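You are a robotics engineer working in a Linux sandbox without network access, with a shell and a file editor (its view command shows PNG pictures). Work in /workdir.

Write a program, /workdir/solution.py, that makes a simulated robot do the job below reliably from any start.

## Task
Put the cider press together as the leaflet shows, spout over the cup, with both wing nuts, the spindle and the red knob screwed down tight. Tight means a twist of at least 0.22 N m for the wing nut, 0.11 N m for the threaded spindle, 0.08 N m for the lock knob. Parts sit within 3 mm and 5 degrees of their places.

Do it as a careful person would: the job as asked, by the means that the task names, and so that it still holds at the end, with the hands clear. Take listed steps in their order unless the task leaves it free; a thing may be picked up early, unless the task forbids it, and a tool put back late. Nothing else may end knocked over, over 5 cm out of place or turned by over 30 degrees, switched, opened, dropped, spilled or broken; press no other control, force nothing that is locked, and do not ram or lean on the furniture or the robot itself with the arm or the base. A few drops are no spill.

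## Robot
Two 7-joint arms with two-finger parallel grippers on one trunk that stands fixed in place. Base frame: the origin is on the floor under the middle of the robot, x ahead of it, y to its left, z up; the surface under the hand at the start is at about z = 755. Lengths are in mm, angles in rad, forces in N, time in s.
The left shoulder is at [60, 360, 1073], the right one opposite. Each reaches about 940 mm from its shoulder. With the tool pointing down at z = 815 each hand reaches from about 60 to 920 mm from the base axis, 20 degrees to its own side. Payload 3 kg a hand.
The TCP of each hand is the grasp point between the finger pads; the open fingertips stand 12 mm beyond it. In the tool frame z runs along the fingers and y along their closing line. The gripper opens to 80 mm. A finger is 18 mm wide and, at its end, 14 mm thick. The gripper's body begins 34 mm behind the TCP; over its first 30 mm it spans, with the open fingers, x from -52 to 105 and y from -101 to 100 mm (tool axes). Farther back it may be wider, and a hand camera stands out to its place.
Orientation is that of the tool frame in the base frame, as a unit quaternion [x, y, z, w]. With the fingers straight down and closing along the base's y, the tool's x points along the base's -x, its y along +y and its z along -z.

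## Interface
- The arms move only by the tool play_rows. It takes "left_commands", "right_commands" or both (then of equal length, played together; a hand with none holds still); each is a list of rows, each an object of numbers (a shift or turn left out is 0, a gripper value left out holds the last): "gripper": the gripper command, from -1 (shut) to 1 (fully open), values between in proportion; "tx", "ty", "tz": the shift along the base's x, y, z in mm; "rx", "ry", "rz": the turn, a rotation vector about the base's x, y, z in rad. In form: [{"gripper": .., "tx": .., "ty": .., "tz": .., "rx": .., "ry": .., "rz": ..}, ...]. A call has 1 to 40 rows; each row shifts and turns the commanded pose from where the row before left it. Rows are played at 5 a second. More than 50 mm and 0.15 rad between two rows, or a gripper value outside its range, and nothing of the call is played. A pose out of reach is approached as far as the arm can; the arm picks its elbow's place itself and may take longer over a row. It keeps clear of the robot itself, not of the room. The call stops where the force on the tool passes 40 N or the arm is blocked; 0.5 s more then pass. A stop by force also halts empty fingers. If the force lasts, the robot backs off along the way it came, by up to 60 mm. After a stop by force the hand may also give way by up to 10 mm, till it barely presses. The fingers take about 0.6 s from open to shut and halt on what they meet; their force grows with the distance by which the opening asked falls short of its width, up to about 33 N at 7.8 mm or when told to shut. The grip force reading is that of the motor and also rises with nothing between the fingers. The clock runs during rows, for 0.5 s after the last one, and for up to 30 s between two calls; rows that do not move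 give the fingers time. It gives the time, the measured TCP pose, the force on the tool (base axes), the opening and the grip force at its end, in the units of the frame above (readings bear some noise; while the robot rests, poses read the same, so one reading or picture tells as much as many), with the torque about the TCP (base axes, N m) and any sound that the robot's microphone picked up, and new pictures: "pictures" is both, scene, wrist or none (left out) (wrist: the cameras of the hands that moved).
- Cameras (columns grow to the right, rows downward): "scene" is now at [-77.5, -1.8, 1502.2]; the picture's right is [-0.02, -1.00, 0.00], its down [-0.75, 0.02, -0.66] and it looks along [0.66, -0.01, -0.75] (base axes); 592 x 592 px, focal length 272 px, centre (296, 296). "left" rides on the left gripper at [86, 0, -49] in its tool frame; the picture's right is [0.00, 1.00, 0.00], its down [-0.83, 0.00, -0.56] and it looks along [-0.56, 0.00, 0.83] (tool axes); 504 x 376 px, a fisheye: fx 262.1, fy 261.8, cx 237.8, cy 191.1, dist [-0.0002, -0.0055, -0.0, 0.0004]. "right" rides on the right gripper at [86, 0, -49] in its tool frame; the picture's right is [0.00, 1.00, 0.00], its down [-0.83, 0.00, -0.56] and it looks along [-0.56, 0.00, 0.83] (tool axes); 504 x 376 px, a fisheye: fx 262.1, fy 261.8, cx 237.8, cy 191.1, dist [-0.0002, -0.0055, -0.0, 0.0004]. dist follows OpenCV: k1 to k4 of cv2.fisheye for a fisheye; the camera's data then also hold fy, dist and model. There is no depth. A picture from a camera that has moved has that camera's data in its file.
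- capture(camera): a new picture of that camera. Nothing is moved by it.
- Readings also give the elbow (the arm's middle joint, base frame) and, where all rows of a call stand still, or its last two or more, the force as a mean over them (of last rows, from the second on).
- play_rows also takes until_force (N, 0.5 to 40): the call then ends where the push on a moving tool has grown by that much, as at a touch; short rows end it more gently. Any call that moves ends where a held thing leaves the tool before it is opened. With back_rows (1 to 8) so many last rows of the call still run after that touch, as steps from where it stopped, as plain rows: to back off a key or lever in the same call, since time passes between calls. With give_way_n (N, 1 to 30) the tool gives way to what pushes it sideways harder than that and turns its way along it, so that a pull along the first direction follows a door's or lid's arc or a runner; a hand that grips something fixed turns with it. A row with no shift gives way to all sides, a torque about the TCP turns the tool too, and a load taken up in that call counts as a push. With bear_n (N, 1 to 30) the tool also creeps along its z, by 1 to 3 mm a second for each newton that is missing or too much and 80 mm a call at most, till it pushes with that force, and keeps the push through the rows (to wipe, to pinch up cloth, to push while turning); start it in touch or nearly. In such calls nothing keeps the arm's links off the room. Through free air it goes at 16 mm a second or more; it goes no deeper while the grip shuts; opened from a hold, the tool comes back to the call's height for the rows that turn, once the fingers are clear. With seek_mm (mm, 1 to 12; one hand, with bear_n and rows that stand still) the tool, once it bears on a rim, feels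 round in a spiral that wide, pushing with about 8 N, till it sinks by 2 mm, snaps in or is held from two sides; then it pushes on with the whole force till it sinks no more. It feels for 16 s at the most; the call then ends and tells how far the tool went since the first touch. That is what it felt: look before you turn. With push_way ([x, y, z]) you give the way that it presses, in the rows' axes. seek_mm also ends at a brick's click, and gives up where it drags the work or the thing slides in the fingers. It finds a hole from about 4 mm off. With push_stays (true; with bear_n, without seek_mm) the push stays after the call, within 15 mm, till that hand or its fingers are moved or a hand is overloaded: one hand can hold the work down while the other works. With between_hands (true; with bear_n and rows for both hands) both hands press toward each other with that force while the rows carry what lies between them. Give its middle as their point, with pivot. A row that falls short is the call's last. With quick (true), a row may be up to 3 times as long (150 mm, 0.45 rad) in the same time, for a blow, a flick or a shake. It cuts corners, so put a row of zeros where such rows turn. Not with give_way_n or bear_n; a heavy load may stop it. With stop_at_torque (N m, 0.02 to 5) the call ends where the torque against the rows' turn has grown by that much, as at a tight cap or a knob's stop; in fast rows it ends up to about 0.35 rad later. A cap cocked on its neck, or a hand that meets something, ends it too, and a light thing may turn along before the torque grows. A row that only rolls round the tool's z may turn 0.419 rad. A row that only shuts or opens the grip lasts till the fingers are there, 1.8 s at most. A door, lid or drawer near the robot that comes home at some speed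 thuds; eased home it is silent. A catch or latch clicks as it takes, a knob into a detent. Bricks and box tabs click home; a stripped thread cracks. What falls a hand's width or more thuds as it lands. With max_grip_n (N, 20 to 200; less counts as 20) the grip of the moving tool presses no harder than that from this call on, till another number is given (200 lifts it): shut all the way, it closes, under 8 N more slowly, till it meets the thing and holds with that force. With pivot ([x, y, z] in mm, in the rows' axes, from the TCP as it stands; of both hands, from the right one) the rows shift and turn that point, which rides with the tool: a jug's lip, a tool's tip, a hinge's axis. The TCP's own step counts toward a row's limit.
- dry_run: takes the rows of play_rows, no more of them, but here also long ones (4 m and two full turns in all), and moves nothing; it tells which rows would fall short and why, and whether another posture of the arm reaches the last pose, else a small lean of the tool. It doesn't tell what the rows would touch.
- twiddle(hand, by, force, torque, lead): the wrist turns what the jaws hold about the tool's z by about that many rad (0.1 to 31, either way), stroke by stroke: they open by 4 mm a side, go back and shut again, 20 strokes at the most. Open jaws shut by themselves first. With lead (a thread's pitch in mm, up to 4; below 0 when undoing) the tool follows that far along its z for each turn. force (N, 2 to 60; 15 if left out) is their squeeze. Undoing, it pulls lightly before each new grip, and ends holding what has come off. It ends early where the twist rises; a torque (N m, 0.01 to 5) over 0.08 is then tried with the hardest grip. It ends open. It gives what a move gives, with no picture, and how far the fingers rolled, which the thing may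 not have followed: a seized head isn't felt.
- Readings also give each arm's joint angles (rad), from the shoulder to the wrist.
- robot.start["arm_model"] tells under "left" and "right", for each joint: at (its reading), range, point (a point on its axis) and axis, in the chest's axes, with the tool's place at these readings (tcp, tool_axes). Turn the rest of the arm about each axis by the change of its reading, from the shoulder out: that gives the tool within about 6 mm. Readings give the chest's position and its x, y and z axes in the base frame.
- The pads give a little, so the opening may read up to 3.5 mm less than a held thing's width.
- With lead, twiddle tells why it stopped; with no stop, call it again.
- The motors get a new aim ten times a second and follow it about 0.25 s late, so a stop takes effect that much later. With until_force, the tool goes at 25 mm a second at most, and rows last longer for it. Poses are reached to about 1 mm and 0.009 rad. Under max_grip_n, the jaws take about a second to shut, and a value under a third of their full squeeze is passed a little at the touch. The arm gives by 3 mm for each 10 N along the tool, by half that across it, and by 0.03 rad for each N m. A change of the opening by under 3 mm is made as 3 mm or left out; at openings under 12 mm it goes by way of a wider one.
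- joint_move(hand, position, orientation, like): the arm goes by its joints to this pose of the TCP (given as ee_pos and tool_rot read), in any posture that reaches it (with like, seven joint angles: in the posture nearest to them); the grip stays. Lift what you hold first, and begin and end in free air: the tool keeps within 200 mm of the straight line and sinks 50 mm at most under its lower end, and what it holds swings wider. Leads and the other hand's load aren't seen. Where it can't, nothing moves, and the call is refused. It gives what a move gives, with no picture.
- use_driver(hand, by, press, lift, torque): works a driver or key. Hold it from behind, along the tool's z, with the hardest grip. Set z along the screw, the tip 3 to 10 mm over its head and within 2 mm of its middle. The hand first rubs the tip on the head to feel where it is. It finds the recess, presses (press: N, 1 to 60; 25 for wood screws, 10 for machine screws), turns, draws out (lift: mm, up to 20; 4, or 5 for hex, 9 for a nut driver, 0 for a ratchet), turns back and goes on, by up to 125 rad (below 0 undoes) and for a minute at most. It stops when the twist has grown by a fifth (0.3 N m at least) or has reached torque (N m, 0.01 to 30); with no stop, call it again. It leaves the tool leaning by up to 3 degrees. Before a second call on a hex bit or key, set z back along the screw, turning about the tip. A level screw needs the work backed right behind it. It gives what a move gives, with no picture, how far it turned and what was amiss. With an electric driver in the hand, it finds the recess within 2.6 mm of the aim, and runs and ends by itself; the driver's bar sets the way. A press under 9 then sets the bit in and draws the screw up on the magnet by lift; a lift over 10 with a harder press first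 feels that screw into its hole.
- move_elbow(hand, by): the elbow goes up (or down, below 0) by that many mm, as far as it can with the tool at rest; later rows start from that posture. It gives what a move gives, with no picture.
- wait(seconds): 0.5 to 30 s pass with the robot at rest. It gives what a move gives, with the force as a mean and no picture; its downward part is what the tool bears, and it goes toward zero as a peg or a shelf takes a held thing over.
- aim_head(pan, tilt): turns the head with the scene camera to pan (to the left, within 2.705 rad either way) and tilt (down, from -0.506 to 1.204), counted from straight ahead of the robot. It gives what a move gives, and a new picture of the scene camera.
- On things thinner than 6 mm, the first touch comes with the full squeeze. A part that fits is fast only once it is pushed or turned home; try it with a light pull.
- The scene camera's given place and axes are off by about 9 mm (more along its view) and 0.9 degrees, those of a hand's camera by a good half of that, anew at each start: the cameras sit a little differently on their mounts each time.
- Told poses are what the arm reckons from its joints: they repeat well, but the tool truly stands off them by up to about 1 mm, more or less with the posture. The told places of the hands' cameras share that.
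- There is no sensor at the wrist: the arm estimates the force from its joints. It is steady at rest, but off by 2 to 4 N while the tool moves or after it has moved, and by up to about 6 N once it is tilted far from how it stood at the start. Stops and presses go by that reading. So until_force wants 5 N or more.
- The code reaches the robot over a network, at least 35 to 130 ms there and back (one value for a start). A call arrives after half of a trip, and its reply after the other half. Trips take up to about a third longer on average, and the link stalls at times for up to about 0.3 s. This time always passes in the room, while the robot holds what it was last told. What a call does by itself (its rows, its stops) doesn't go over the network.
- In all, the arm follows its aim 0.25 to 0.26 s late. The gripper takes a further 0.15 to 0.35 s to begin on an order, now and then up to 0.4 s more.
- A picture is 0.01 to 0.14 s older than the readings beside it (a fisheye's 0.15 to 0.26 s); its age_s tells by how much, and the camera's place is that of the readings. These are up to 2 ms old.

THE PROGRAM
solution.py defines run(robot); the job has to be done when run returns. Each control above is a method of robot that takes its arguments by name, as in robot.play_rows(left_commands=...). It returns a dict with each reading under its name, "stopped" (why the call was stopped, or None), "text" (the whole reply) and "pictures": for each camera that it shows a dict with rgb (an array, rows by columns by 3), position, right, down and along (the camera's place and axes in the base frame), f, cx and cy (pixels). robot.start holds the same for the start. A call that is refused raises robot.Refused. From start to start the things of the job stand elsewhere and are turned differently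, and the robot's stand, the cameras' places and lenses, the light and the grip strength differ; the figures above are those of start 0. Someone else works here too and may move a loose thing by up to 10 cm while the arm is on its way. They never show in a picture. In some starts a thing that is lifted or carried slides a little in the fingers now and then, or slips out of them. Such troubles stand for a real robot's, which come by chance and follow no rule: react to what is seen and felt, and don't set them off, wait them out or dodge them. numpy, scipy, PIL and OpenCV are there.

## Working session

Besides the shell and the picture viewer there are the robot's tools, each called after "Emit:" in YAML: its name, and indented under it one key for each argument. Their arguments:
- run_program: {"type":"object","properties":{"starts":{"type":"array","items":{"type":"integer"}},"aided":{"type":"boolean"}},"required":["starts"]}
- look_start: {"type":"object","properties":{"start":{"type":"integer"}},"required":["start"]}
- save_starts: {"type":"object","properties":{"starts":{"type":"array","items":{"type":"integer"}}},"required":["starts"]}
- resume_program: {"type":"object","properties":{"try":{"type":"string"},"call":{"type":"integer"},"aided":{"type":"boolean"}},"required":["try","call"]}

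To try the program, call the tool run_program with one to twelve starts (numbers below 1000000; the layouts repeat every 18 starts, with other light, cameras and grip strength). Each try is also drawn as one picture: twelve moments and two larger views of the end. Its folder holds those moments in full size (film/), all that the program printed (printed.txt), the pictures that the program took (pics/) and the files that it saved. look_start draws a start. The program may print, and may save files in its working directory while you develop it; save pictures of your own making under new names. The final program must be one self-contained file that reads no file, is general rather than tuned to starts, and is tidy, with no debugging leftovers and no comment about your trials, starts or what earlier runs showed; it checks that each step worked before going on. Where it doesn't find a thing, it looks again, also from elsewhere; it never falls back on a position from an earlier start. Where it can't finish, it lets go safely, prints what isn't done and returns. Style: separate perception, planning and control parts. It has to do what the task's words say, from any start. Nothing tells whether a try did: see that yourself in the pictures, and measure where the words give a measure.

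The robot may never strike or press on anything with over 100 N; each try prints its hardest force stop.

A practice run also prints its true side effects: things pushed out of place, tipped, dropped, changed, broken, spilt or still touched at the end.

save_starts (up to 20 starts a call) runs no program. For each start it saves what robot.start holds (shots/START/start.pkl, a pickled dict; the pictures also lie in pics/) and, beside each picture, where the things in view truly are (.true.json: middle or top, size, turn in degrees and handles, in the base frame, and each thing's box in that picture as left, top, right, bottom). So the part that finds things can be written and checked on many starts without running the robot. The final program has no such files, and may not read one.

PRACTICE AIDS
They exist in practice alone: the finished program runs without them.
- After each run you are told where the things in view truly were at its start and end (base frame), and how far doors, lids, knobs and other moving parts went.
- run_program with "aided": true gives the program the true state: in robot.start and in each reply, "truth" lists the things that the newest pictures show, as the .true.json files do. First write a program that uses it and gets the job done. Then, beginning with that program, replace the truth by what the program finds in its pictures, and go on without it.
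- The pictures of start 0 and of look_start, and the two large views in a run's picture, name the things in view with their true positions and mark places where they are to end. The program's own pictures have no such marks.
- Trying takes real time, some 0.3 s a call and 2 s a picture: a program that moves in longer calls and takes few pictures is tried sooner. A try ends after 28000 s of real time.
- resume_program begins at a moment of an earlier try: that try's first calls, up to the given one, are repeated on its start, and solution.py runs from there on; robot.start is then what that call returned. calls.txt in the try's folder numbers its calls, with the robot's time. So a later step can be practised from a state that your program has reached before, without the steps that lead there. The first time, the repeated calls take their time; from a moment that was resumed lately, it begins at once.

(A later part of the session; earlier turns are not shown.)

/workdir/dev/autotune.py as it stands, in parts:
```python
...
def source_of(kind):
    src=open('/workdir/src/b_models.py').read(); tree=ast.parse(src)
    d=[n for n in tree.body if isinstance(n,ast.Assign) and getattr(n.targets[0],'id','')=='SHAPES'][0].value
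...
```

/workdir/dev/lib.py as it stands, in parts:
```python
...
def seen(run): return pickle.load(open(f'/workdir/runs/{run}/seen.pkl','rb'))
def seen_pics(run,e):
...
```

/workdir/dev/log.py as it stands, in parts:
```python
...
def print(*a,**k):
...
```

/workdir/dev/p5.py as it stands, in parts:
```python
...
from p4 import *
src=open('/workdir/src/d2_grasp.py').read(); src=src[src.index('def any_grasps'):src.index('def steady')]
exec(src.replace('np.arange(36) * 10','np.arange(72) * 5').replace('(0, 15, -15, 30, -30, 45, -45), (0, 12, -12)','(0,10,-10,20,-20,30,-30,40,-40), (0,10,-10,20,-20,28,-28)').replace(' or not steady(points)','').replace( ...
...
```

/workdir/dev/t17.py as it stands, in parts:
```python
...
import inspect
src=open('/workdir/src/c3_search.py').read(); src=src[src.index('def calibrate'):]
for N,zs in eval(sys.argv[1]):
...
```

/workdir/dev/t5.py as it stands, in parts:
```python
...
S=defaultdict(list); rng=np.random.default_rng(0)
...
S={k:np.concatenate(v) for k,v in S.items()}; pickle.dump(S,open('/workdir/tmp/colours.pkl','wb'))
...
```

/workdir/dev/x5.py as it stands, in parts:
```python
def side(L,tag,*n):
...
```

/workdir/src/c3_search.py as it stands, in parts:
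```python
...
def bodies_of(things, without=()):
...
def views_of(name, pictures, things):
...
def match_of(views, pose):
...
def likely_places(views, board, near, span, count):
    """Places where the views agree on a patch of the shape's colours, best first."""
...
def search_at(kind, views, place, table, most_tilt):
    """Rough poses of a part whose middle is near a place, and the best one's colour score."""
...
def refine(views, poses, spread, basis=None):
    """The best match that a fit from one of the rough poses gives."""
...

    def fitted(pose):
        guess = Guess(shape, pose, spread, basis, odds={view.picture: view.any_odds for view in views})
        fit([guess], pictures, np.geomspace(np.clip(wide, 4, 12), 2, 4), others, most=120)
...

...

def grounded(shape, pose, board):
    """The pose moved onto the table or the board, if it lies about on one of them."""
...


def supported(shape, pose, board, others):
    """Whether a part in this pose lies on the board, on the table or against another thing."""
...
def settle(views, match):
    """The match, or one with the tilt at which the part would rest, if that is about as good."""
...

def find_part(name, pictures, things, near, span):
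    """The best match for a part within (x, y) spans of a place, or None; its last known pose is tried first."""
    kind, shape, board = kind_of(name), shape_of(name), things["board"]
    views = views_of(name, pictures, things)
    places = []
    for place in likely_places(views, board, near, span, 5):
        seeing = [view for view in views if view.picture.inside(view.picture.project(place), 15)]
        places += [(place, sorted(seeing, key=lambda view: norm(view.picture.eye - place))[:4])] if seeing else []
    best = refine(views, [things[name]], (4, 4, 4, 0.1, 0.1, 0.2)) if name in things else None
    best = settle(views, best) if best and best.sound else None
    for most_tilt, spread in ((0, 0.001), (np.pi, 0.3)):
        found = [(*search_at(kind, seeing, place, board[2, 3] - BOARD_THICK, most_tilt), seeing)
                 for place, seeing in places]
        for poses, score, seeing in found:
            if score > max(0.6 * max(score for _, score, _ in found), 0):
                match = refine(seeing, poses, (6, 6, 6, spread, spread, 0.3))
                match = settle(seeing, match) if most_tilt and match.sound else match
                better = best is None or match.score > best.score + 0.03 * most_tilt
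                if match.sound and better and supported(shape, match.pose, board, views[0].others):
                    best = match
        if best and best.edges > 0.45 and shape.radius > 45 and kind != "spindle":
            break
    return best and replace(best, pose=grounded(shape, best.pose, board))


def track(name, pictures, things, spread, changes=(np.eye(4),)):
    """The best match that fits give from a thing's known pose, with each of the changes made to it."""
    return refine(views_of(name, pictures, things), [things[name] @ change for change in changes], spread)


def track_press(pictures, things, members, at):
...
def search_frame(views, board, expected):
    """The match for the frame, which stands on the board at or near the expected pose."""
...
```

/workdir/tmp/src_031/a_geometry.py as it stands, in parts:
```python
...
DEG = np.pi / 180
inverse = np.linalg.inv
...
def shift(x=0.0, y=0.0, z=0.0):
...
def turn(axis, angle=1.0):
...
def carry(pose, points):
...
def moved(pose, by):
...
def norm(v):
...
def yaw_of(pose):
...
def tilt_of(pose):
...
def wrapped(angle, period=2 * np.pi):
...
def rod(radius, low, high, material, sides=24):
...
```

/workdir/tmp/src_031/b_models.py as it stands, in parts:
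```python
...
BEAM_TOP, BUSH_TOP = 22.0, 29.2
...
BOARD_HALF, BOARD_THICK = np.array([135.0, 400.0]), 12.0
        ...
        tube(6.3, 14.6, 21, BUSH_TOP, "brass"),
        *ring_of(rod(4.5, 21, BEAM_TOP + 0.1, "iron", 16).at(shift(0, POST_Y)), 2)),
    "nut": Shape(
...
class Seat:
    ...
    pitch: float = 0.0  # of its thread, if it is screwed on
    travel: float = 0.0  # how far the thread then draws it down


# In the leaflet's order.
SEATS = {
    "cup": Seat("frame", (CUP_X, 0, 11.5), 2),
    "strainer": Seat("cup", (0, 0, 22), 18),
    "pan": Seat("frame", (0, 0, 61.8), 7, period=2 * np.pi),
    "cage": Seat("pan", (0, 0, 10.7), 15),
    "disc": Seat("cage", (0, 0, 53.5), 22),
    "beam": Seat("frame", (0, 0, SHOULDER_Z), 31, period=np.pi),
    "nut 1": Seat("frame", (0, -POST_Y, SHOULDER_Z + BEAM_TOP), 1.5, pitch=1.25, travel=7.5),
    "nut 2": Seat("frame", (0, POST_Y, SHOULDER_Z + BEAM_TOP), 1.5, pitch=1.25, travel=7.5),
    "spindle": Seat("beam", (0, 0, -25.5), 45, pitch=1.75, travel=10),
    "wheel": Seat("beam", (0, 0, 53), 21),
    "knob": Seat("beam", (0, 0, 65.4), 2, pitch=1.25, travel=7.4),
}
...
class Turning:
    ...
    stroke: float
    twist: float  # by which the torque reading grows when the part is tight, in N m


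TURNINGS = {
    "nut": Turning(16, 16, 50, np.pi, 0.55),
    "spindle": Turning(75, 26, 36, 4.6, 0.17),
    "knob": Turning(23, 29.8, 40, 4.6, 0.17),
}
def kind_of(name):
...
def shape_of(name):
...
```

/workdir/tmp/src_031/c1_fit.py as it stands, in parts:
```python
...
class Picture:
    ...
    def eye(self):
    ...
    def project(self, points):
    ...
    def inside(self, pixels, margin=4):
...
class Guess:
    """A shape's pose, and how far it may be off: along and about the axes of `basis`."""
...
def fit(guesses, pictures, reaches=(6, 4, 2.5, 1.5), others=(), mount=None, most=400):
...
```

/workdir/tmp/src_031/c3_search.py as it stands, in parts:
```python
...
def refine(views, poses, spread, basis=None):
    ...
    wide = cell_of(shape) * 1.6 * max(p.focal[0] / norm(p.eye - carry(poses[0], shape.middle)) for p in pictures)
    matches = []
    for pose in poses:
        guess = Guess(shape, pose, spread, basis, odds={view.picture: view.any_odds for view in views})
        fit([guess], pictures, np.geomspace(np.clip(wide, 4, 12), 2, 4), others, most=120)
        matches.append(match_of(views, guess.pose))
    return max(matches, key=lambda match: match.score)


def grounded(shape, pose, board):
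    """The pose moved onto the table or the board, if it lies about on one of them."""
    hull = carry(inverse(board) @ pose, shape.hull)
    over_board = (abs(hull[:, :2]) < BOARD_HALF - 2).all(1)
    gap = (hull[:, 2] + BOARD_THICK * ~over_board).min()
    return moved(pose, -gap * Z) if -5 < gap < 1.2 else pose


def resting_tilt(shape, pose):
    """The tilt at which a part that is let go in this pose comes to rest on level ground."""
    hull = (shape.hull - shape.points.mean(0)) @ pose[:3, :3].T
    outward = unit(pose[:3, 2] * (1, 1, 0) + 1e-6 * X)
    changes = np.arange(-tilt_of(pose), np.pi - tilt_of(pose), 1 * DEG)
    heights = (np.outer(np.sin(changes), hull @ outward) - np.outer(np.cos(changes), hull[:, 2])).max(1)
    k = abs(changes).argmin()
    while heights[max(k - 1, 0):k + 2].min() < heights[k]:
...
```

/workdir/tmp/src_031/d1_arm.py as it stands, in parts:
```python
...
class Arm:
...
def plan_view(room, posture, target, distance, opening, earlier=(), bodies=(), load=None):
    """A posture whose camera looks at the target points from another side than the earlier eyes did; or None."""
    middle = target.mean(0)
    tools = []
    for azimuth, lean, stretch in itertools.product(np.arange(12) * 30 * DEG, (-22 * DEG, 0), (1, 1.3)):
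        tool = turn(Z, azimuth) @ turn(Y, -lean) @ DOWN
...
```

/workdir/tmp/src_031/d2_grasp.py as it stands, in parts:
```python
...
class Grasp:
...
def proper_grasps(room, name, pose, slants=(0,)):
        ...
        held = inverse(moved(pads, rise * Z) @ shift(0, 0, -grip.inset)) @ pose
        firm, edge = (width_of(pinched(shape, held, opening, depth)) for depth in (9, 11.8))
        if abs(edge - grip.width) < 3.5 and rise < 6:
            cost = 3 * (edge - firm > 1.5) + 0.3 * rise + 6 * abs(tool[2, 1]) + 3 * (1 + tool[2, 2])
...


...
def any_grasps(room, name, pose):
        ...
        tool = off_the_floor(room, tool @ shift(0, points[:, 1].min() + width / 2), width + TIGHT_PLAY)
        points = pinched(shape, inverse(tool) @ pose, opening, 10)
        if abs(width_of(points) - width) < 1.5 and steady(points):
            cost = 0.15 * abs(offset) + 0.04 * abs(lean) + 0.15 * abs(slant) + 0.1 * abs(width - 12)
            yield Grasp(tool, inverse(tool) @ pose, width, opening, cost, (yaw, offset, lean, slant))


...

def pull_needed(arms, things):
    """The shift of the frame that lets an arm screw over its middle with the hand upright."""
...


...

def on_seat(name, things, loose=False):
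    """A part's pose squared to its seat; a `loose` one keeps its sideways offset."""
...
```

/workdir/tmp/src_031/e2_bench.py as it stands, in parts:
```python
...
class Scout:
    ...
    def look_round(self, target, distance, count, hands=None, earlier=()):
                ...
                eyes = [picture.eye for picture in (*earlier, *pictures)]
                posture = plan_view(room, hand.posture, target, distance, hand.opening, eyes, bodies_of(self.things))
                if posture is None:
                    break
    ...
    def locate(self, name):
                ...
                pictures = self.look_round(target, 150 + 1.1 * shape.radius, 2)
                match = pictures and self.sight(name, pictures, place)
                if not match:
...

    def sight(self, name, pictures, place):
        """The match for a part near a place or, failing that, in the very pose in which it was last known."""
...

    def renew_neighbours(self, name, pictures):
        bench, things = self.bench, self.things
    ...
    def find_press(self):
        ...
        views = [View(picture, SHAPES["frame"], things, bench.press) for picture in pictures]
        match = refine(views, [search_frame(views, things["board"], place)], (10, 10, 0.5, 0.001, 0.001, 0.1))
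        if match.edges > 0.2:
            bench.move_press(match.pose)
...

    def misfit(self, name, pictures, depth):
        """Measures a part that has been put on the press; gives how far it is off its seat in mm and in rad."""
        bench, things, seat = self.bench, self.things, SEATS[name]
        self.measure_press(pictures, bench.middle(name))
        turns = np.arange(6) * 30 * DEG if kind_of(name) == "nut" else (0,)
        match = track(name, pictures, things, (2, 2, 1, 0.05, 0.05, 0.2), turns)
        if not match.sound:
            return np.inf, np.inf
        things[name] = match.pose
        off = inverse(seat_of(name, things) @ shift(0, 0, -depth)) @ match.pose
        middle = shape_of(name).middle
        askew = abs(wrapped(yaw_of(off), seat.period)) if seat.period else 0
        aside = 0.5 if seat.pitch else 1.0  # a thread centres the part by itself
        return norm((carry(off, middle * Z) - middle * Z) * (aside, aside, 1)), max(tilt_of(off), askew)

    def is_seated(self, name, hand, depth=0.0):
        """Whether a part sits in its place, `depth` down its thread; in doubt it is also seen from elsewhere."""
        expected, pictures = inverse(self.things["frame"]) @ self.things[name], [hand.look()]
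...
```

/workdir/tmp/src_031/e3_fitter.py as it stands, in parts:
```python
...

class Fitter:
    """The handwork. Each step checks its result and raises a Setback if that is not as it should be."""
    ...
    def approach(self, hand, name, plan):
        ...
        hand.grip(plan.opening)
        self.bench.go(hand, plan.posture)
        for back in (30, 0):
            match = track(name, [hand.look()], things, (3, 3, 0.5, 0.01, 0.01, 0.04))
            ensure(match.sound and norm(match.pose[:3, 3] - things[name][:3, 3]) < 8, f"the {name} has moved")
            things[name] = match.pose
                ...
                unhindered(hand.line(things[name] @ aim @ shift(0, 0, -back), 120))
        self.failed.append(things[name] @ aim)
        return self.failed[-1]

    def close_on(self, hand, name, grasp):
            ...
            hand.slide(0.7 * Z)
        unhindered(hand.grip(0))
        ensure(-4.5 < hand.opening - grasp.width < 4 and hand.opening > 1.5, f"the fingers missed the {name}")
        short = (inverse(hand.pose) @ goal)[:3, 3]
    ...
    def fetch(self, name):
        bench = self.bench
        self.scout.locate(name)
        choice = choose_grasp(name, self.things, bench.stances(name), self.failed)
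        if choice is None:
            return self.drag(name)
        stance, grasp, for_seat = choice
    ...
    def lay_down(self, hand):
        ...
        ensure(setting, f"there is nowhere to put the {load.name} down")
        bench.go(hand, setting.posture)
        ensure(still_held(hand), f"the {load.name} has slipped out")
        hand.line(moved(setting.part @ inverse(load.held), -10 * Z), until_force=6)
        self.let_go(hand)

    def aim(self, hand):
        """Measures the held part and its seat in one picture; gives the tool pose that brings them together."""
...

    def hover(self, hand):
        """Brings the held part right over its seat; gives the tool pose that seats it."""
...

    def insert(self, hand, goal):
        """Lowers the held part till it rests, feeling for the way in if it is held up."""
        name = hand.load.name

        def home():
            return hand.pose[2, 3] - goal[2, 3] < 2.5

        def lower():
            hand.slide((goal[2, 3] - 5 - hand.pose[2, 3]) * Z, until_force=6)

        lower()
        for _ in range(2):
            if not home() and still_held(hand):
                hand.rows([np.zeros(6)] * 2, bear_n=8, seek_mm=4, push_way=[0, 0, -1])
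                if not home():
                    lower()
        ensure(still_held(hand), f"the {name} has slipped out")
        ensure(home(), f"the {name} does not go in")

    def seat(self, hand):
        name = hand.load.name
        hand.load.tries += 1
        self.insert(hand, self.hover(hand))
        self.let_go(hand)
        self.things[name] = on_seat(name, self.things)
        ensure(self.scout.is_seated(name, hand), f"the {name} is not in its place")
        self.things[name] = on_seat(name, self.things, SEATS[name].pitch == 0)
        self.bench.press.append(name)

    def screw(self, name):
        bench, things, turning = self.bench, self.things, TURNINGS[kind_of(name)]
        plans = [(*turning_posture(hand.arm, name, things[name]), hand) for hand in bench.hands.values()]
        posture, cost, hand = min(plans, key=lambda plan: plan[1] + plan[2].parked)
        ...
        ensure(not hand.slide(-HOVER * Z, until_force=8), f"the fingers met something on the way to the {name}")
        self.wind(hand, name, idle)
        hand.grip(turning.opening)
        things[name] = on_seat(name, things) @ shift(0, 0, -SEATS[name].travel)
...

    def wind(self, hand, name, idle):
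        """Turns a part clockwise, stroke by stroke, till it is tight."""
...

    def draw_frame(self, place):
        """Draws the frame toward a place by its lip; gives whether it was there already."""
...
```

View /workdir/tmp/a.png

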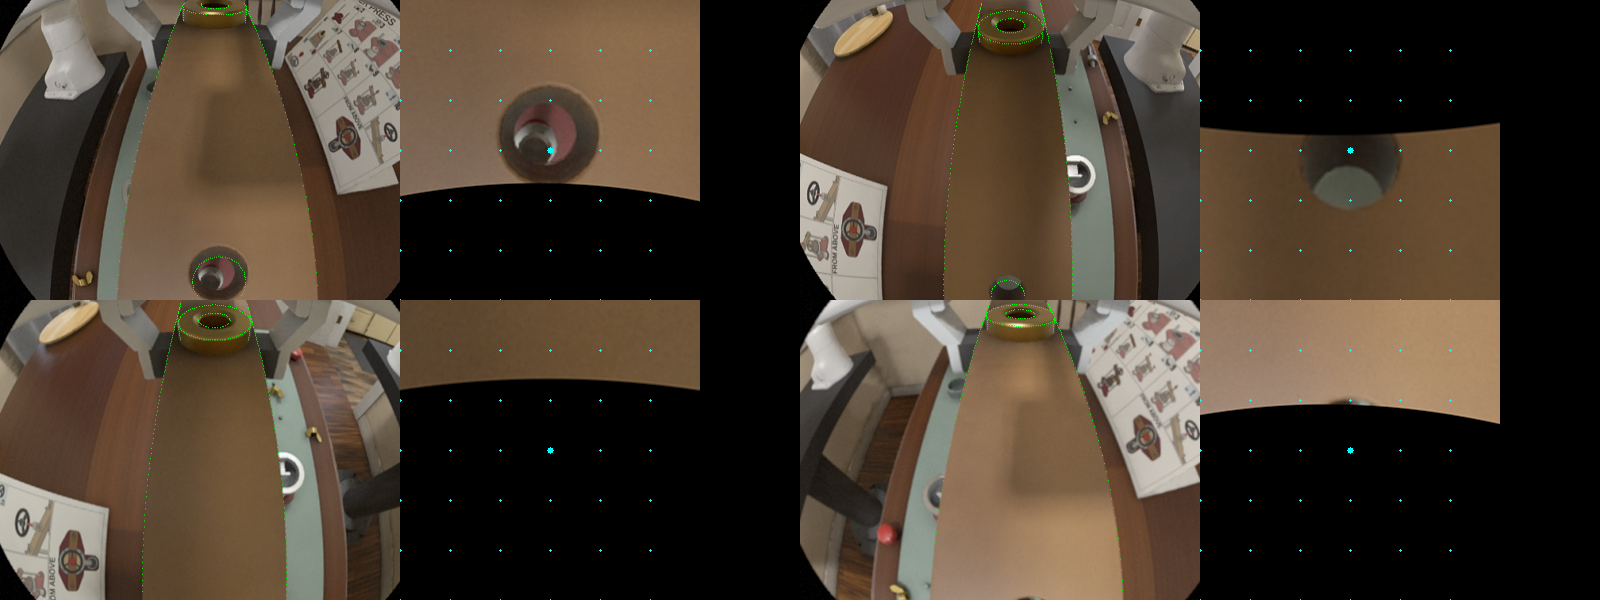

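```bash
cd /workdir; cat > dev/ed.py <<'E'
def sub(f,a,b,n=1):
    s=open('/workdir/src/'+f).read(); assert s.count(a)>=1,(f,a); open('/workdir/src/'+f,'w').write(s.replace(a,b,n))
def between(f,first,last,new):
    "replace from the start of `first` up to the start of `last` (None: the end)"
    s=open('/workdir/src/'+f).read(); i=s.index(first); j=s.index(last,i+1) if last else len(s); open('/workdir/src/'+f,'w').write(s[:i]+new+s[j:])
E
python3 - <<'E'
import sys; sys.path.insert(0,'dev')
from ed import *
C='c3_search.py'
between(C,'''
    def fitted(pose):''','def grounded','''    matches = []
    for pose in poses:
        guess = Guess(shape, pose, spread, basis, odds={view.picture: view.any_odds for view in views})
        fit([guess], pictures, np.geomspace(np.clip(wide, 4, 12), 2, 4), others, most=120)
        matches.append(match_of(views, guess.pose))
    return max(matches, key=lambda match: match.score)


def lengthways(views, match):
    """The match or a better one: a long part's outline fits nearly as well when it is slid or rolled over."""
    shape, spread = views[0].shape, (4, 4, 4, 0.1, 0.1, 0.1)
    extent, core = np.ptp(shape.hull, axis=0), shape.points.mean(0)
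    if extent.max() < 3 * np.median(extent):
        return match
    along = np.eye(3)[extent.argmax()]
    slides = [shift(*share * extent.max() * along) for share in (-0.14, -0.09, -0.04, 0.04, 0.09, 0.14)]
    for changes in (slides, [shift(*core) @ turn(along, np.pi) @ shift(*-core)]):
        rival = refine(views, [match.pose @ change for change in changes], spread)
        match = rival if rival.score > match.score + 0.05 else match
    return match


''')
between(C,'def find_part(','def track(','''def find_part(name, pictures, things, near, span):
    """The best match for a part in its last known pose or within (x, y) spans of a place; or None."""
    kind, shape, board = kind_of(name), shape_of(name), things["board"]
    views = views_of(name, pictures, things)
    places = []
    for place in likely_places(views, board, near, span, 5):
        seeing = [view for view in views if view.picture.inside(view.picture.project(place), 15)]
        places += [(place, sorted(seeing, key=lambda view: norm(view.picture.eye - place))[:4])] if seeing else []

    def finished(seeing, match, level=False):
        """The match at its best, if it is sound and the part could lie so."""
        match = lengthways(seeing, match) if match.credible else match
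        match = settle(seeing, match) if match.sound and not level else match
        return match if match.sound and supported(shape, match.pose, board, views[0].others) else None

    best = finished(views, refine(views, [things[name]], (4, 4, 4, 0.2, 0.2, 0.3))) if name in things else None
    for most_tilt, spread in ((0, 0.001), (np.pi, 0.3)):
        found = [(*search_at(kind, seeing, place, board[2, 3] - BOARD_THICK, most_tilt), seeing)
                 for place, seeing in places]
        for poses, score, seeing in found:
            if score > max(0.6 * max(score for _, score, _ in found), 0):
                match = finished(seeing, refine(seeing, poses, (6, 6, 6, spread, spread, 0.3)), most_tilt == 0)
                if match and (best is None or match.score > best.score + 0.03 * most_tilt):
                    best = match
        if best and best.edges > 0.45 and shape.radius > 45 and kind != "spindle":
            break
    return best and replace(best, pose=grounded(shape, best.pose, board))


''')
sub('b_models.py','rod(4.5, 21, BEAM_TOP','rod(5.0, 21, BEAM_TOP')
E
(ALL=1 python3 tmp/t5.py find beam 0 17 > tmp/o1.txt &  python3 tmp/t5.py find beam 1 3 10 14 16 > tmp/o2.txt; wait); cat tmp/o1.txt tmp/o2.txt; (MAX=16 python3 tmp/t5.py find cup,strainer,pan,cage,disc,nut,spindle,wheel,knob 0 1 2 3  > tmp/o1.txt &  MAX=16 python3 tmp/t5.py find cup,strainer,pan,cage,disc,nut,spindle,wheel,knob 6 9 10 13 > tmp/o2.txt; wait); cat tmp/o1.txt tmp/o2.txt
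```

```text
0 85 beam [ 0.5 -7.8 -0.9] t0/0 => [ 0.5  1.2 -1.1] t0/0 c1.4 e0.65 2.2s
0 101 beam [ 0.8  0.  -0.8] t26/27 => [ 0.8  0.  -0.9] t26/27 c1.8 e0.64 13.8s
0 105 beam [ -1.9 -65.6  -8.3] t149/31 => [-0.1 -0.2 -0.3] t30/31 c1.8 e0.54 2.0s
0 106 beam [ 0.1  0.1 -0.1] t30/31 => [ 0.   0.2 -2.1] t19/31 c1.7 e0.49 2.7s
17 84 beam [ 0.6 -1.1 -0.9] t0/0 => [ 0.6 -1.1 -0.9] t0/0 c1.7 e0.55 2.7s
17 99 beam [ -7.9 -22.5 -11.8] t162/19 => [-0.7  1.4 -1.1] t17/19 c1.4 e0.57 1.7s
17 105 beam [ -8.1 -22.8 -11.6] t162/19 => [-0.7  1.2 -0.8] t17/19 c1.5 e0.59 3.8s
17 111 beam [-0.2  1.1 -0.5] t19/19 => [-0.2  1.2 -0.3] t18/19 c1.6 e0.60 3.0s
1 90 beam [ -1.1 -17.8  -7.7] t179/0 => [-1.4  0.1 -1.3] t0/0 c1.2 e0.50 2.2s
3 85 beam [-0.4 -0.3 -7.5] t179/0 => [-0.2  0.2 -1.4] t0/0 c1.7 e0.57 2.8s
3 90 beam [-0.3  0.8 -7.5] t179/0 => [-0.6  0.8 -1.8] t0/0 c1.7 e0.56 2.1s
10 95 beam [ 0.3 -0.8 -8. ] t179/0 => [ 0.1 -0.7 -1.2] t0/0 c1.8 e0.59 3.1s
10 97 beam [ 0.3 -0.7 -8. ] t179/0 => [ 0.1 -0.5 -1.2] t1/0 c1.8 e0.60 2.7s
10 99 beam [ 0.2 -0.7 -8. ] t179/0 => [-0.  -0.6 -1.2] t0/0 c1.8 e0.60 2.9s
14 106 beam [ 0.   4.5 -8.8] t0/6 => [-0.8  0.7 -0.3] t6/6 c1.8 e0.74 3.8s
16 104 beam [ 1.3 -0.7 -8.1] t179/0 => [ 1.2 -0.4 -1.3] t1/0 c1.6 e0.56 1.9s
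16 124 beam [ 0.7  0.  -8.8] t173/7 => [-0.7  0.6 -1.6] t7/7 c1.0 e0.62 2.8s
16 127 beam [-1.1  0.3 -3.2] t0/7 => [-0.3  0.7 -1. ] t7/7 c1.3 e0.59 2.7s
9 150 nut 2 [ 1.4  2.4 -1.6] t127/0 => [ 0.2 -1.3 -0.2] t0/0 c0.9 e0.43 2.6s
13 87 spindle None => [-1.7 -1.5  1.4] t83/83 c1.1 e0.23 3.9s
```

```bash
cd /workdir; cat > tmp/t7.py <<'E'
import sys; sys.path.insert(0,'/workdir/dev'); sys.path.insert(0,'/workdir/tmp')
from t5 import *
for n in sys.argv[1:]:
    run=f'031_start{n}' if len(n)<3 else n; S=seen(run)
    for k,e in enumerate(S):
        name=e['name']
        if e['label']=='track' and name in SEATS and SEATS[name].pitch and S[k-1]['label']=='press' and S[k-1]['pics']==e['pics'] and e['things'][name][2,3]>900:
            P=seen_pics(run,e); T=dict(e['things']); seat=SEATS[name]; T[name]=on_seat(name,T); out=[]
            turns=np.arange(6)*30*DEG if kind_of(name)=='nut' else (0,)
            ch=[shift(0,0,-d)@turn(Z,a) for d in np.linspace(0,seat.travel,4 if len(turns)==1 else 3) for a in turns]
            for sp in ((2,2,1,.05,.05,.2),(.7,.7,2,.02,.02,.2)):
                m=track(name,P,T,sp,ch); off=inverse(seat_of(name,T))@m.pose; mid=shape_of(name).middle
                d=carry(off,mid*Z)-mid*Z; er,_=err(name,m.pose,P[-1].truth)
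                out.append(f"{np.round(d,1)} ez{er[2]:.1f} t{tilt_of(off)/DEG:.1f} c{m.colour:.1f} e{m.edges:.2f}")
            print(n,k,name[:3],len(P),' | '.join(out),flush=True)
E
(python3 tmp/t7.py 0 1 2 3 6 > tmp/o1.txt & python3 tmp/t7.py 9 10 13 030_start11 > tmp/o2.txt; wait); cat tmp/o1.txt tmp/o2.txt | sed 's/  */ /g'
```

```text
0 148 nut 1 [-1.5 0.5 0.5] ez0.4 t0.4 c1.0 e0.69 | [-0.4 0.5 1.5] ez1.3 t0.2 c1.0 e0.69
0 152 nut 1 [-3.8 -0.7 -5. ] ez3.1 t0.9 c1.3 e0.57 | [-0.9 0.3 -8.1] ez-0.1 t0.4 c1.4 e0.50
1 132 nut 1 [ 0.4 2.5 -2.9] ez-2.6 t2.2 c1.2 e0.54 | [ 0.3 -0. -0.6] ez-0.3 t0.2 c1.2 e0.53
1 136 nut 1 [-0.2 -0. -7.4] ez0.9 t0.3 c1.5 e0.48 | [-0.4 0.3 -6.8] ez1.5 t0.2 c1.5 e0.50
1 155 nut 1 [ 2.1 -0.8 -2.9] ez-2.6 t2.1 c1.1 e0.60 | [ 0.5 -0.8 -1.7] ez-1.3 t0.3 c1.1 e0.62
1 159 nut 1 [-1.4 -0.5 -7.5] ez0.6 t1.4 c1.7 e0.46 | [-0.8 -0.4 -7.9] ez0.2 t0.2 c1.7 e0.44
1 176 spi 1 [-0. 0.2 0.3] ez1.8 t0.2 c1.0 e0.56 | [ 0.5 0.1 -0.9] ez0.5 t0.7 c1.0 e0.54
1 180 spi 1 [ 0.5 -0.6 -2.7] ez0.8 t0.7 c1.2 e0.56 | [-0.1 0.1 -1.4] ez2.2 t0.6 c1.2 e0.56
2 135 nut 1 [-0.1 -0.1 -0.1] ez-0.3 t1.7 c1.1 e0.60 | [-0.1 0.4 -0.7] ez-0.9 t0.3 c1.1 e0.60
2 139 nut 1 [-0.2 -0.1 -7.5] ez0.1 t1.3 c1.5 e0.46 | [-0.1 0.1 -7.6] ez0.0 t0.3 c1.5 e0.46
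2 170 nut 1 [ 0. 1.9 -3.4] ez-3.5 t1.2 c1.6 e0.50 | [-0.3 0.5 1.5] ez1.3 t0.1 c1.6 e0.53
2 174 nut 1 [-0.2 0.5 -7.4] ez0.5 t0.7 c0.7 e0.68 | [-0.2 0.2 -7.7] ez0.2 t0.3 c0.7 e0.67
2 187 spi 1 [-1.2 -0.2 0.4] ez1.6 t1.8 c0.9 e0.79 | [-0.5 -0.2 -0.5] ez0.7 t0.1 c0.9 e0.78
3 126 nut 1 [-0.5 0. 0. ] ez0.5 t2.5 c1.7 e0.65 | [-0.5 0.2 -0.2] ez0.3 t0.6 c1.7 e0.61
3 130 nut 1 [-0.9 -0.2 -7.6] ez0.9 t1.3 c1.6 e0.47 | [-0.8 -0.2 -7.4] ez1.2 t0.5 c1.6 e0.46
3 149 nut 1 [-0.1 -0.3 0.2] ez0.4 t1.0 c1.6 e0.66 | [-0. -0.3 0.2] ez0.4 t0.2 c1.6 e0.66
3 153 nut 1 [ 2.1 -0.3 -4.1] ez4.5 t0.8 c1.2 e0.49 | [ 0.6 -0.4 -5.9] ez2.7 t0.3 c1.3 e0.47
6 141 nut 1 [-0.6 0.6 -0.1] ez-0.3 t1.3 c1.5 e0.53 | [-0.4 0.4 0.6] ez0.4 t0.3 c1.4 e0.53
6 145 nut 1 [-0.9 1.8 -7.7] ez-0.0 t0.7 c1.4 e0.44 | [ 0.1 0.7 -9.2] ez-1.5 t0.5 c1.4 e0.46
9 141 nut 1 [-1.1 -0.2 -0.2] ez0.2 t0.7 c1.6 e0.52 | [-1. -0. -0.3] ez0.0 t0.1 c1.6 e0.52
9 145 nut 1 [-2.1 -2.7 -4.7] ez3.7 t1.8 c1.5 e0.53 | [-1.1 -0.4 -7.9] ez0.6 t0.7 c1.5 e0.50
10 137 nut 1 [0. 0.2 0.2] ez0.0 t2.0 c1.0 e0.55 | [-0. 0.1 0.5] ez0.3 t0.4 c1.0 e0.57
10 141 nut 1 [-0.2 0.3 -7.3] ez0.6 t1.3 c1.2 e0.51 | [-0.5 0.4 -7. ] ez1.0 t0.4 c1.2 e0.51
10 160 nut 1 [0.5 1.2 0.1] ez0.1 t1.4 c1.6 e0.59 | [0.3 1. 0.3] ez0.3 t0.2 c1.6 e0.55
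10 164 nut 1 [ 3.3 0.8 -4.5] ez3.7 t1.1 c1.0 e0.54 | [ 0.6 0.4 -7.5] ez0.8 t0.1 c1.1 e0.51
10 177 spi 1 [0. 0.2 0.5] ez1.7 t0.8 c0.7 e0.55 | [-0.1 0.2 0.7] ez1.9 t0.7 c0.7 e0.56
13 111 nut 1 [-0.7 2.2 -3.1] ez-2.7 t0.9 c1.6 e0.47 | [-0.4 -0. -0.1] ez0.4 t0.2 c1.6 e0.46
13 115 nut 1 [-0.7 -0. -7.4] ez0.9 t1.4 c1.5 e0.46 | [-0.6 -0.4 -7. ] ez1.3 t0.3 c1.5 e0.47
13 160 nut 1 [ 0.5 -0.4 -0.1] ez0.4 t0.5 c1.7 e0.66 | [ 0.4 -0.1 0.1] ez0.6 t0.0 c1.6 e0.66
13 164 nut 1 [ 0.4 -0.4 -7.3] ez1.2 t0.5 c1.3 e0.53 | [ 0.2 0.3 -6.4] ez2.1 t0.2 c1.3 e0.53
13 198 spi 1 [-0.2 0.3 0.5] ez2.3 t0.3 c1.1 e0.54 | [0.1 0.2 0.8] ez2.6 t0.3 c1.1 e0.54
13 206 spi 1 [ 0. -0.1 -9.4] ez2.4 t1.0 c0.5 e0.55 | [-0.5 0.1 -8.6] ez3.2 t0.8 c0.5 e0.55
13 239 kno 1 [-0.3 -0.3 0.9] ez1.2 t0.3 c1.8 e0.71 | [-0.4 -0.4 1.3] ez1.6 t0.0 c1.8 e0.73
13 243 kno 1 [-1.5 -0.2 -4.2] ez2.3 t0.3 c1.5 e0.60 | [-1.1 -0.2 -4.6] ez1.9 t0.3 c1.6 e0.60
030_start11 14 nut 1 [ 0.4 1.6 -0.4] ez-0.1 t0.6 c1.6 e0.72 | [ 0.3 0.1 -1.7] ez-1.4 t0.5 c1.6 e0.70
030_start11 18 nut 1 [ 1.6 1.9 -7.7] ez0.5 t0.6 c1.5 e0.57 | [ 1.7 0.8 -8.7] ez-0.5 t0.2 c1.6 e0.60
030_start11 31 spi 1 [ 0.4 -0.4 0.3] ez1.7 t0.9 c1.4 e0.74 | [ 0.1 -0.2 0.7] ez2.1 t0.5 c1.4 e0.73
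030_start11 35 spi 1 [-0.1 -0.4 -9.4] ez2.0 t0.3 c1.0 e0.65 | [-0.4 0. -8.8] ez2.7 t0.4 c1.0 e0.66
030_start11 65 kno 1 [-0.4 -0.6 1.1] ez1.1 t0.8 c1.7 e0.73 | [-0.3 -0.5 0.9] ez0.9 t0.2 c1.7 e0.71
030_start11 69 kno 1 [-0.4 0.2 -6.2] ez0.9 t1.1 c1.6 e0.69 | [-0.4 0.2 -6.1] ez1.1 t0.4 c1.6 e0.69
```

```bash
cd /workdir; python3 - <<'E'
import sys; sys.path.insert(0,'dev')
from ed import *
B='b_models.py'
sub(B,'''    travel: float = 0.0  # how far the thread then draws it down
''','''    travel: float = 0.0  # how far the thread then draws it down
    hidden: bool = False  # from the hand's camera by the part itself
''')
sub(B,'31, period=np.pi)','31, period=np.pi, hidden=True)')
sub(B,'(0, 0, -25.5), 45','(0, 0, -25), 45'); sub(B,'(0, 0, 53), 21','(0, 0, 53.2), 21'); sub(B,'(0, 0, 65.4), 2,','(0, 0, 66.2), 2,')
sub(B,'''    twist: float  # by which the torque reading grows when the part is tight, in N m
''','')
sub(B,'np.pi, 0.55)','np.pi)'); sub(B,'4.6, 0.17)','4.6)',2)
E2='e2_bench.py'
sub(E2,"match = pictures and self.sight(name, pictures, place)","match = pictures and find_part(name, pictures, self.things, place, (120, 120))")
between(E2,'    def sight(','    def renew_neigh','')
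sub(E2,'''        match = refine(views, [search_frame(views, things["board"], place)], (10, 10, 0.5, 0.001, 0.001, 0.1))
''','''        match = search_frame(views, things["board"], things["frame"])
''')
between(E2,'    def misfit(','    def is_seated','''    def misfit(self, name, pictures, depth):
        """Measures a part that has been put on the press; gives how far it is off its seat in mm and in rad."""
        things, seat = self.things, SEATS[name]
        self.measure_press(pictures, self.bench.middle(name))
        if seat.pitch:  # the thread centres the part: what is in doubt is how far down it is, and how it is turned
            turns = np.arange(6 if kind_of(name) == "nut" else 1) * 30 * DEG
            changes = [shift(0, 0, depth - down) @ turn(Z, angle)
                       for down in np.linspace(0, seat.travel, 4) for angle in turns]
            match = track(name, pictures, things, (0.7, 0.7, 2, 0.02, 0.02, 0.2), changes)
        else:
            match = track(name, pictures, things, (2, 2, 1, 0.05, 0.05, 0.2))
        if not match.sound:
            return np.inf, np.inf
        things[name] = match.pose
        return off_seat(name, things, depth)

''')
D='d2_grasp.py'
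sub(D,'''def on_seat(''','''def off_seat(name, things, depth=0.0):
    """How far a part is from sitting `depth` down its thread, in mm and in rad."""
    off = inverse(seat_of(name, things) @ shift(0, 0, -depth)) @ things[name]
    middle, period = shape_of(name).middle * Z, SEATS[name].period
    return norm(carry(off, middle) - middle), max(tilt_of(off), abs(wrapped(yaw_of(off), period)) if period else 0)


def on_seat(''')
sub(D,'''        firm, edge = (width_of(pinched(shape, held, opening, depth)) for depth in (9, 11.8))
        if abs(edge - grip.width) < 3.5 and rise < 6:''','''        firm, edge, beyond = (width_of(pinched(shape, held, opening, depth)) for depth in (9, 11.5, 14))
        if abs(edge - grip.width) < 3.5 and beyond - edge < 0.8 and rise < 6:''')
sub(D,'''        points = pinched(shape, inverse(tool) @ pose, opening, 10)
        if abs(width_of(points) - width) < 1.5 and steady(points):
            cost = 0.15 * abs(offset) + 0.04 * abs(lean) + 0.15 * abs(slant) + 0.1 * abs(width - 12)
            yield Grasp(tool, inverse(tool) @ pose, width, opening, cost, (yaw, offset, lean, slant))
''','''        held = inverse(tool) @ pose
        points = pinched(shape, held, opening, 10)
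        if abs(width_of(points) - width) < 1.5 and steady(points):
            narrowest = min(width_of(pinched(shape, shift(*by) @ held, opening, 10)) for by in (4 * X, -4 * X, 1.5 * Z))
            cost = 0.15 * abs(offset) + 0.04 * abs(lean) + 0.15 * abs(slant) + 0.1 * abs(width - 12)
            if narrowest > max(width - 0.8, 2):
                yield Grasp(tool, held, width, opening, cost, (yaw, offset, lean, slant))
''')
sub('d1_arm.py','''    middle = target.mean(0)
    tools = []
    for azimuth, lean, stretch in itertools.product(np.arange(12) * 30 * DEG, (-22 * DEG, 0), (1, 1.3)):''','''    middle = target.mean(0)
    tools = []
    for azimuth, lean, stretch in itertools.product(np.arange(12) * 30 * DEG, (-22 * DEG, 0), (1, 1.3)):''')
sub(E2,'''                posture = plan_view(room, hand.posture, target, distance, hand.opening, eyes, bodies_of(self.things))
                if posture is None:''','''                views = (plan_view(room, hand.posture, target, far, hand.opening, eyes, bodies_of(self.things))
                         for far in (distance, max(distance, 300)))
                posture = next((view for view in views if view is not None), None)
                if posture is None:''')
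F='e3_fitter.py'
sub(F,'''        self.bench.go(hand, plan.posture)
        for back in (30, 0):
            match = track(name, [hand.look()], things, (3, 3, 0.5, 0.01, 0.01, 0.04))
            ensure(match.sound and norm(''','''        self.failed.append(plan.tool)
        self.bench.go(hand, plan.posture)
        for back in (30, 0):
            match = track(name, [hand.look()], things, (3, 3, 0.5, 0.01, 0.01, 0.04))
            ensure(match.credible and norm(''')
sub(F,'''        self.failed.append(things[name] @ aim)
        return self.failed[-1]
''','''        return things[name] @ aim
''')
sub(F,'''        unhindered(hand.grip(0))
        ensure(-4.5''','''        if hand.grip(0):  # a part that is wedged against the ground needs room to turn between the pads
            hand.slide(1.5 * Z)
            unhindered(hand.grip(0))
        ensure(-4.5''')
sub(F,'''        self.scout.locate(name)
        choice''','''        self.scout.locate(name)
        if (np.array(off_seat(name, self.things)) < (2.5, 5 * DEG)).all():
            return self.note_seated(name)
        choice''')
between(F,'    def aim(','    def hover(','''    def peek(self, hand):
        """Measures the press from beside it, for a part that hides it when it is held right over it."""
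        here, seat = hand.pose, seat_of(hand.load.name, self.things)
        sides = [moved(here, by * here[:3, 1]) for by in (110, -110)]
        sides = [side for side in sides if hand.arm.follow(hand.posture, side) is not None]
        ensure(sides, f"the seat of the {hand.load.name} cannot be looked at")
        unhindered(hand.line(min(sides, key=lambda side: norm(side[:3, 3] - hand.arm.shoulder))))
        self.scout.measure_press([self.scout.measure_load(hand)], seat[:3, 3])
        unhindered(hand.line(here))

    def aim(self, hand):
        """Measures the held part and its seat in one picture; gives the tool pose that brings them together."""
        name, things = hand.load.name, self.things
        seat, picture = SEATS[name], self.scout.measure_load(hand)
        if not seat.hidden:
            self.scout.measure_press([picture], seat_of(name, things)[:3, 3])
            match = track(seat.host, [picture], things, (0.7, 0.7, 0.05, 0.001, 0.001, 0.004))
            if match.edges > 0.3:
                things[seat.host] = match.pose
        return seating_tool(hand.pose, hand.load.held, seat_of(name, things), seat.period)

''')
sub(F,'''            bench.go(hand, setting.posture)
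            goal = self.aim(hand)''','''            bench.go(hand, setting.posture)
            if SEATS[load.name].hidden:
                self.peek(hand)
            goal = self.aim(hand)''')
between(F,'    def insert(','    def screw(','''    def insert(self, hand, goal):
        """Lowers the held part till it rests or leaves the fingers, feeling for the way in if it is held up."""
        name = hand.load.name

        def held_up():
            return still_held(hand) and hand.pose[2, 3] - goal[2, 3] > (4.5 if SEATS[name].pitch else 2.5)

        def lower():
            hand.slide((goal[2, 3] - 5 - hand.pose[2, 3]) * Z, until_force=6)

        lower()
        for _ in range(2):
            if held_up():
                hand.rows([np.zeros(6)] * 2, bear_n=8, seek_mm=4, push_way=[0, 0, -1])
            if held_up():
                lower()
        ensure(not held_up(), f"the {name} does not go in")

    def seat(self, hand):
        name = hand.load.name
        hand.load.tries += 1
        self.insert(hand, self.hover(hand))
        self.let_go(hand)
        self.things[name] = on_seat(name, self.things)
        ensure(self.scout.is_seated(name, hand), f"the {name} is not in its place")
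        self.note_seated(name)

    def note_seated(self, name):
        self.things[name] = on_seat(name, self.things, SEATS[name].pitch == 0)
        self.bench.press.append(name)

''')
sub(F,'''        self.wind(hand, name, idle)
''','''        if kind_of(name) == "nut":
            self.tighten_winged(hand, name, idle)
        else:
            self.tighten_round(hand, name)
''')
between(F,'    def wind(','    def draw_frame(','''    def strokes(self, hand, name, count):
        """Turns a part clockwise; gives after each stroke, with the fingers still shut, whether torque stopped it."""
        seat, turning = SEATS[name], TURNINGS[kind_of(name)]
        rest = np.clip((self.things[name] - seat_of(name, self.things))[2, 3] + seat.travel, 0, seat.travel)
        for k in range(count):
            if k:
                hand.grip(turning.opening)
                unhindered(hand.roll(hand.stroke_left - turning.stroke))
            unhindered(hand.grip(0))
            ensure(hand.opening > turning.width - 5, f"the fingers missed the {name}")
            sink = min(seat.pitch * hand.stroke_left / (2 * np.pi), rest)
            rest -= sink
            yield bool(hand.roll(hand.stroke_left, sink, stop_at_torque=0.6))

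    def tighten_winged(self, hand, name, idle):
        """Screws a nut on till its twist rises, then draws it tight in small steps."""
        twists = [idle]
        for stopped in self.strokes(hand, name, strokes_needed(name) + 6):
            free = np.median(twists)
            for _ in range(int((hand.stroke_left + 0.6) / (4 * DEG)) if stopped or hand.twist > free + 0.2 else 0):
                if hand.twist < free + NUT_TWIST:
                    unhindered(hand.roll(4 * DEG))
            if hand.twist >= free + NUT_TWIST:
                self.things[name] = shift(*self.things[name][:3, 3]) @ turn(Z, yaw_of(hand.pose) + 0.8)
                return
            twists.append(hand.twist)
        raise Setback(f"the {name} does not draw tight")

    def tighten_round(self, hand, name):
        """Screws a round part down its whole thread, and on till the pads have twice been felt to slip on it."""
        needed, slips = strokes_needed(name), 0
        for k, stopped in enumerate(self.strokes(hand, name, needed + 9), 1):
            if k >= needed:
                loaded = hand.twist
                hand.grip(TURNINGS[kind_of(name)].opening)
                slips += stopped or loaded - hand.twist > SLIP_TWIST
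            if slips == 2:
                return
        raise Setback(f"the {name} does not draw tight")

''')
sub(F,'''class Fitter:''','''NUT_TWIST, SLIP_TWIST = 0.55, 0.12  # in N m, as the arm reads them


class Fitter:''')
sub(D,'''def pull_needed(''','''def strokes_needed(name):
    """How many strokes take a part down its thread."""
    return int(np.ceil(2 * np.pi * SEATS[name].travel / SEATS[name].pitch / (0.95 * TURNINGS[kind_of(name)].stroke)))


def pull_needed(''')
E
sed -n '/    def screw/,/    def strokes/p' src/e3_fitter.py; grep -h "screw nut" -A200 runs/031_start3/log.txt | awk '/== wind/{f=1} f&&/misfit/{exit} f' | tail -14 | sed 's/stops so far.*N//; s/  */ /g' | cut -c1-170
```

```text
    def screw(self, name):
        bench, things, turning = self.bench, self.things, TURNINGS[kind_of(name)]
        plans = [(*turning_posture(hand.arm, name, things[name]), hand) for hand in bench.hands.values()]
        posture, cost, hand = min(plans, key=lambda plan: plan[1] + plan[2].parked)
        ensure(np.isfinite(cost), f"the {name} is out of reach for screwing")
        hand.grip(turning.opening)
        bench.go(hand, posture)
        for _ in range(2):
            self.scout.measure_press([hand.look()], things[name][:3, 3])
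            over = carry(things[name], (0, 0, turning.height + HOVER))
            unhindered(hand.line(pose_of((aligning(hand.pose[:3, 2], -Z) @ hand.pose)[:3, :3], over), 60))
        unhindered(hand.roll(hand.stroke_left))
        idle = hand.twist
        across = (yaw_of(things[name]) - yaw_of(hand.pose)) % np.pi
        unhindered(hand.roll(-(across if kind_of(name) == "nut" else turning.stroke)))
        ensure(not hand.slide(-HOVER * Z, until_force=8), f"the fingers met something on the way to the {name}")
        if kind_of(name) == "nut":
            self.tighten_winged(hand, name, idle)
        else:
            self.tighten_round(hand, name)
        hand.grip(turning.opening)
        things[name] = on_seat(name, things) @ shift(0, 0, -SEATS[name].travel)
        unhindered(hand.slide(45 * Z, 120))
        ensure(self.scout.is_seated(name, hand, SEATS[name].travel), f"the {name} is not all the way down")

    def strokes(self, hand, name, count):
 570.8 #371 play r R [ 0. 0. 171.2] -> [750.9 -69.9 994.7] F[-0.5 -0.5 -2.9] Tz0.05 o49.5 q7=-1.70
 572.7 #372 play r -> [750.4 -69.8 994.5] F[-3.5 -1.9 -2.9] Tz0.0 o15.8 q7=-1.70 left_mean force: [-0.88, 0.25, -0.21] right_mean force: [-2.18, -1.24, -2.86]
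 575.0 #373 play r [ 0. 0. -0.6] R [ 0. 0. -171.5] stop_at_torque -> [750.3 -69.8 994. ] F[ 0.3 -1.2 -2.4] Tz-0.02 o15.7 q7=1.15
 576.3 #374 play r -> [750.4 -69.8 994. ] F[ 0.6 -1.4 -2.3] Tz0.0 o49.7 q7=1.15 left_mean force: [-0.91, 0.28, -0.22] right_mean force: [0.49, -1.32, -2.42]
 578.5 #375 play r R [ 0. 0. 171.3] -> [750.2 -69.2 993.3] F[ 0.7 -0.9 -3. ] Tz0.02 o49.7 q7=-1.69
 580.5 #376 play r -> [750. -69.7 993.4] F[-1.4 -1.4 -2.8] Tz0.0 o15.7 q7=-1.69 left_mean force: [0.29, -0.75, 0.54] right_mean force: [-0.51, -1.2, -2.7]
 581.7 #377 play r [ 0. 0. -0.2] R [ 0. 0. -170.9] stop_at_torque -> [749.9 -69.9 993.3] F[-0.6 -2. -2.9] Tz-0.07 o15.5 q7=-0.99 stopped in row 4 (right hand): the torque
 582.5 #378 play r R [ 0. 0. -4.] -> [750. -69.9 993.2] F[-0.1 -0.6 -2.3] Tz0.07 o15.1 q7=-0.92
 583.3 #379 play r R [ 0. 0. -4.] -> [750. -69.8 993.2] F[-0.2 -0.6 -2.8] Tz0.13 o15.1 q7=-0.86
 584.1 #380 play r R [ 0. 0. -4.] -> [749.9 -69.8 993.2] F[-0.8 0.2 -2.3] Tz0.14 o15.5 q7=-0.79
 584.9 #381 play r R [ 0. 0. -4.] -> [750. -69.9 993.2] F[ 0.2 -0.5 -2.8] Tz0.37 o15.8 q7=-0.73
 585.6 #382 play r R [ 0. 0. -4.] -> [749.9 -69.9 993.2] F[-0.7 -0.9 -2.7] Tz1.0 o16.4 q7=-0.68
 586.8 #383 play r -> [749.9 -69.7 993.3] F[-0.9 -0.3 -3.1] Tz-0.16 o50.4 q7=-0.66 left_mean force: [0.34, -0.56, -0.11] right_mean force: [-0.65, -0.43, -3.11]
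 587.8 #384 play r [ 0. 0. 45.] -> [ 750. -70. 1038.4] F[ 0.4 -0.5 -2.4] Tz-0.12 o50.4 q7=-0.66
```

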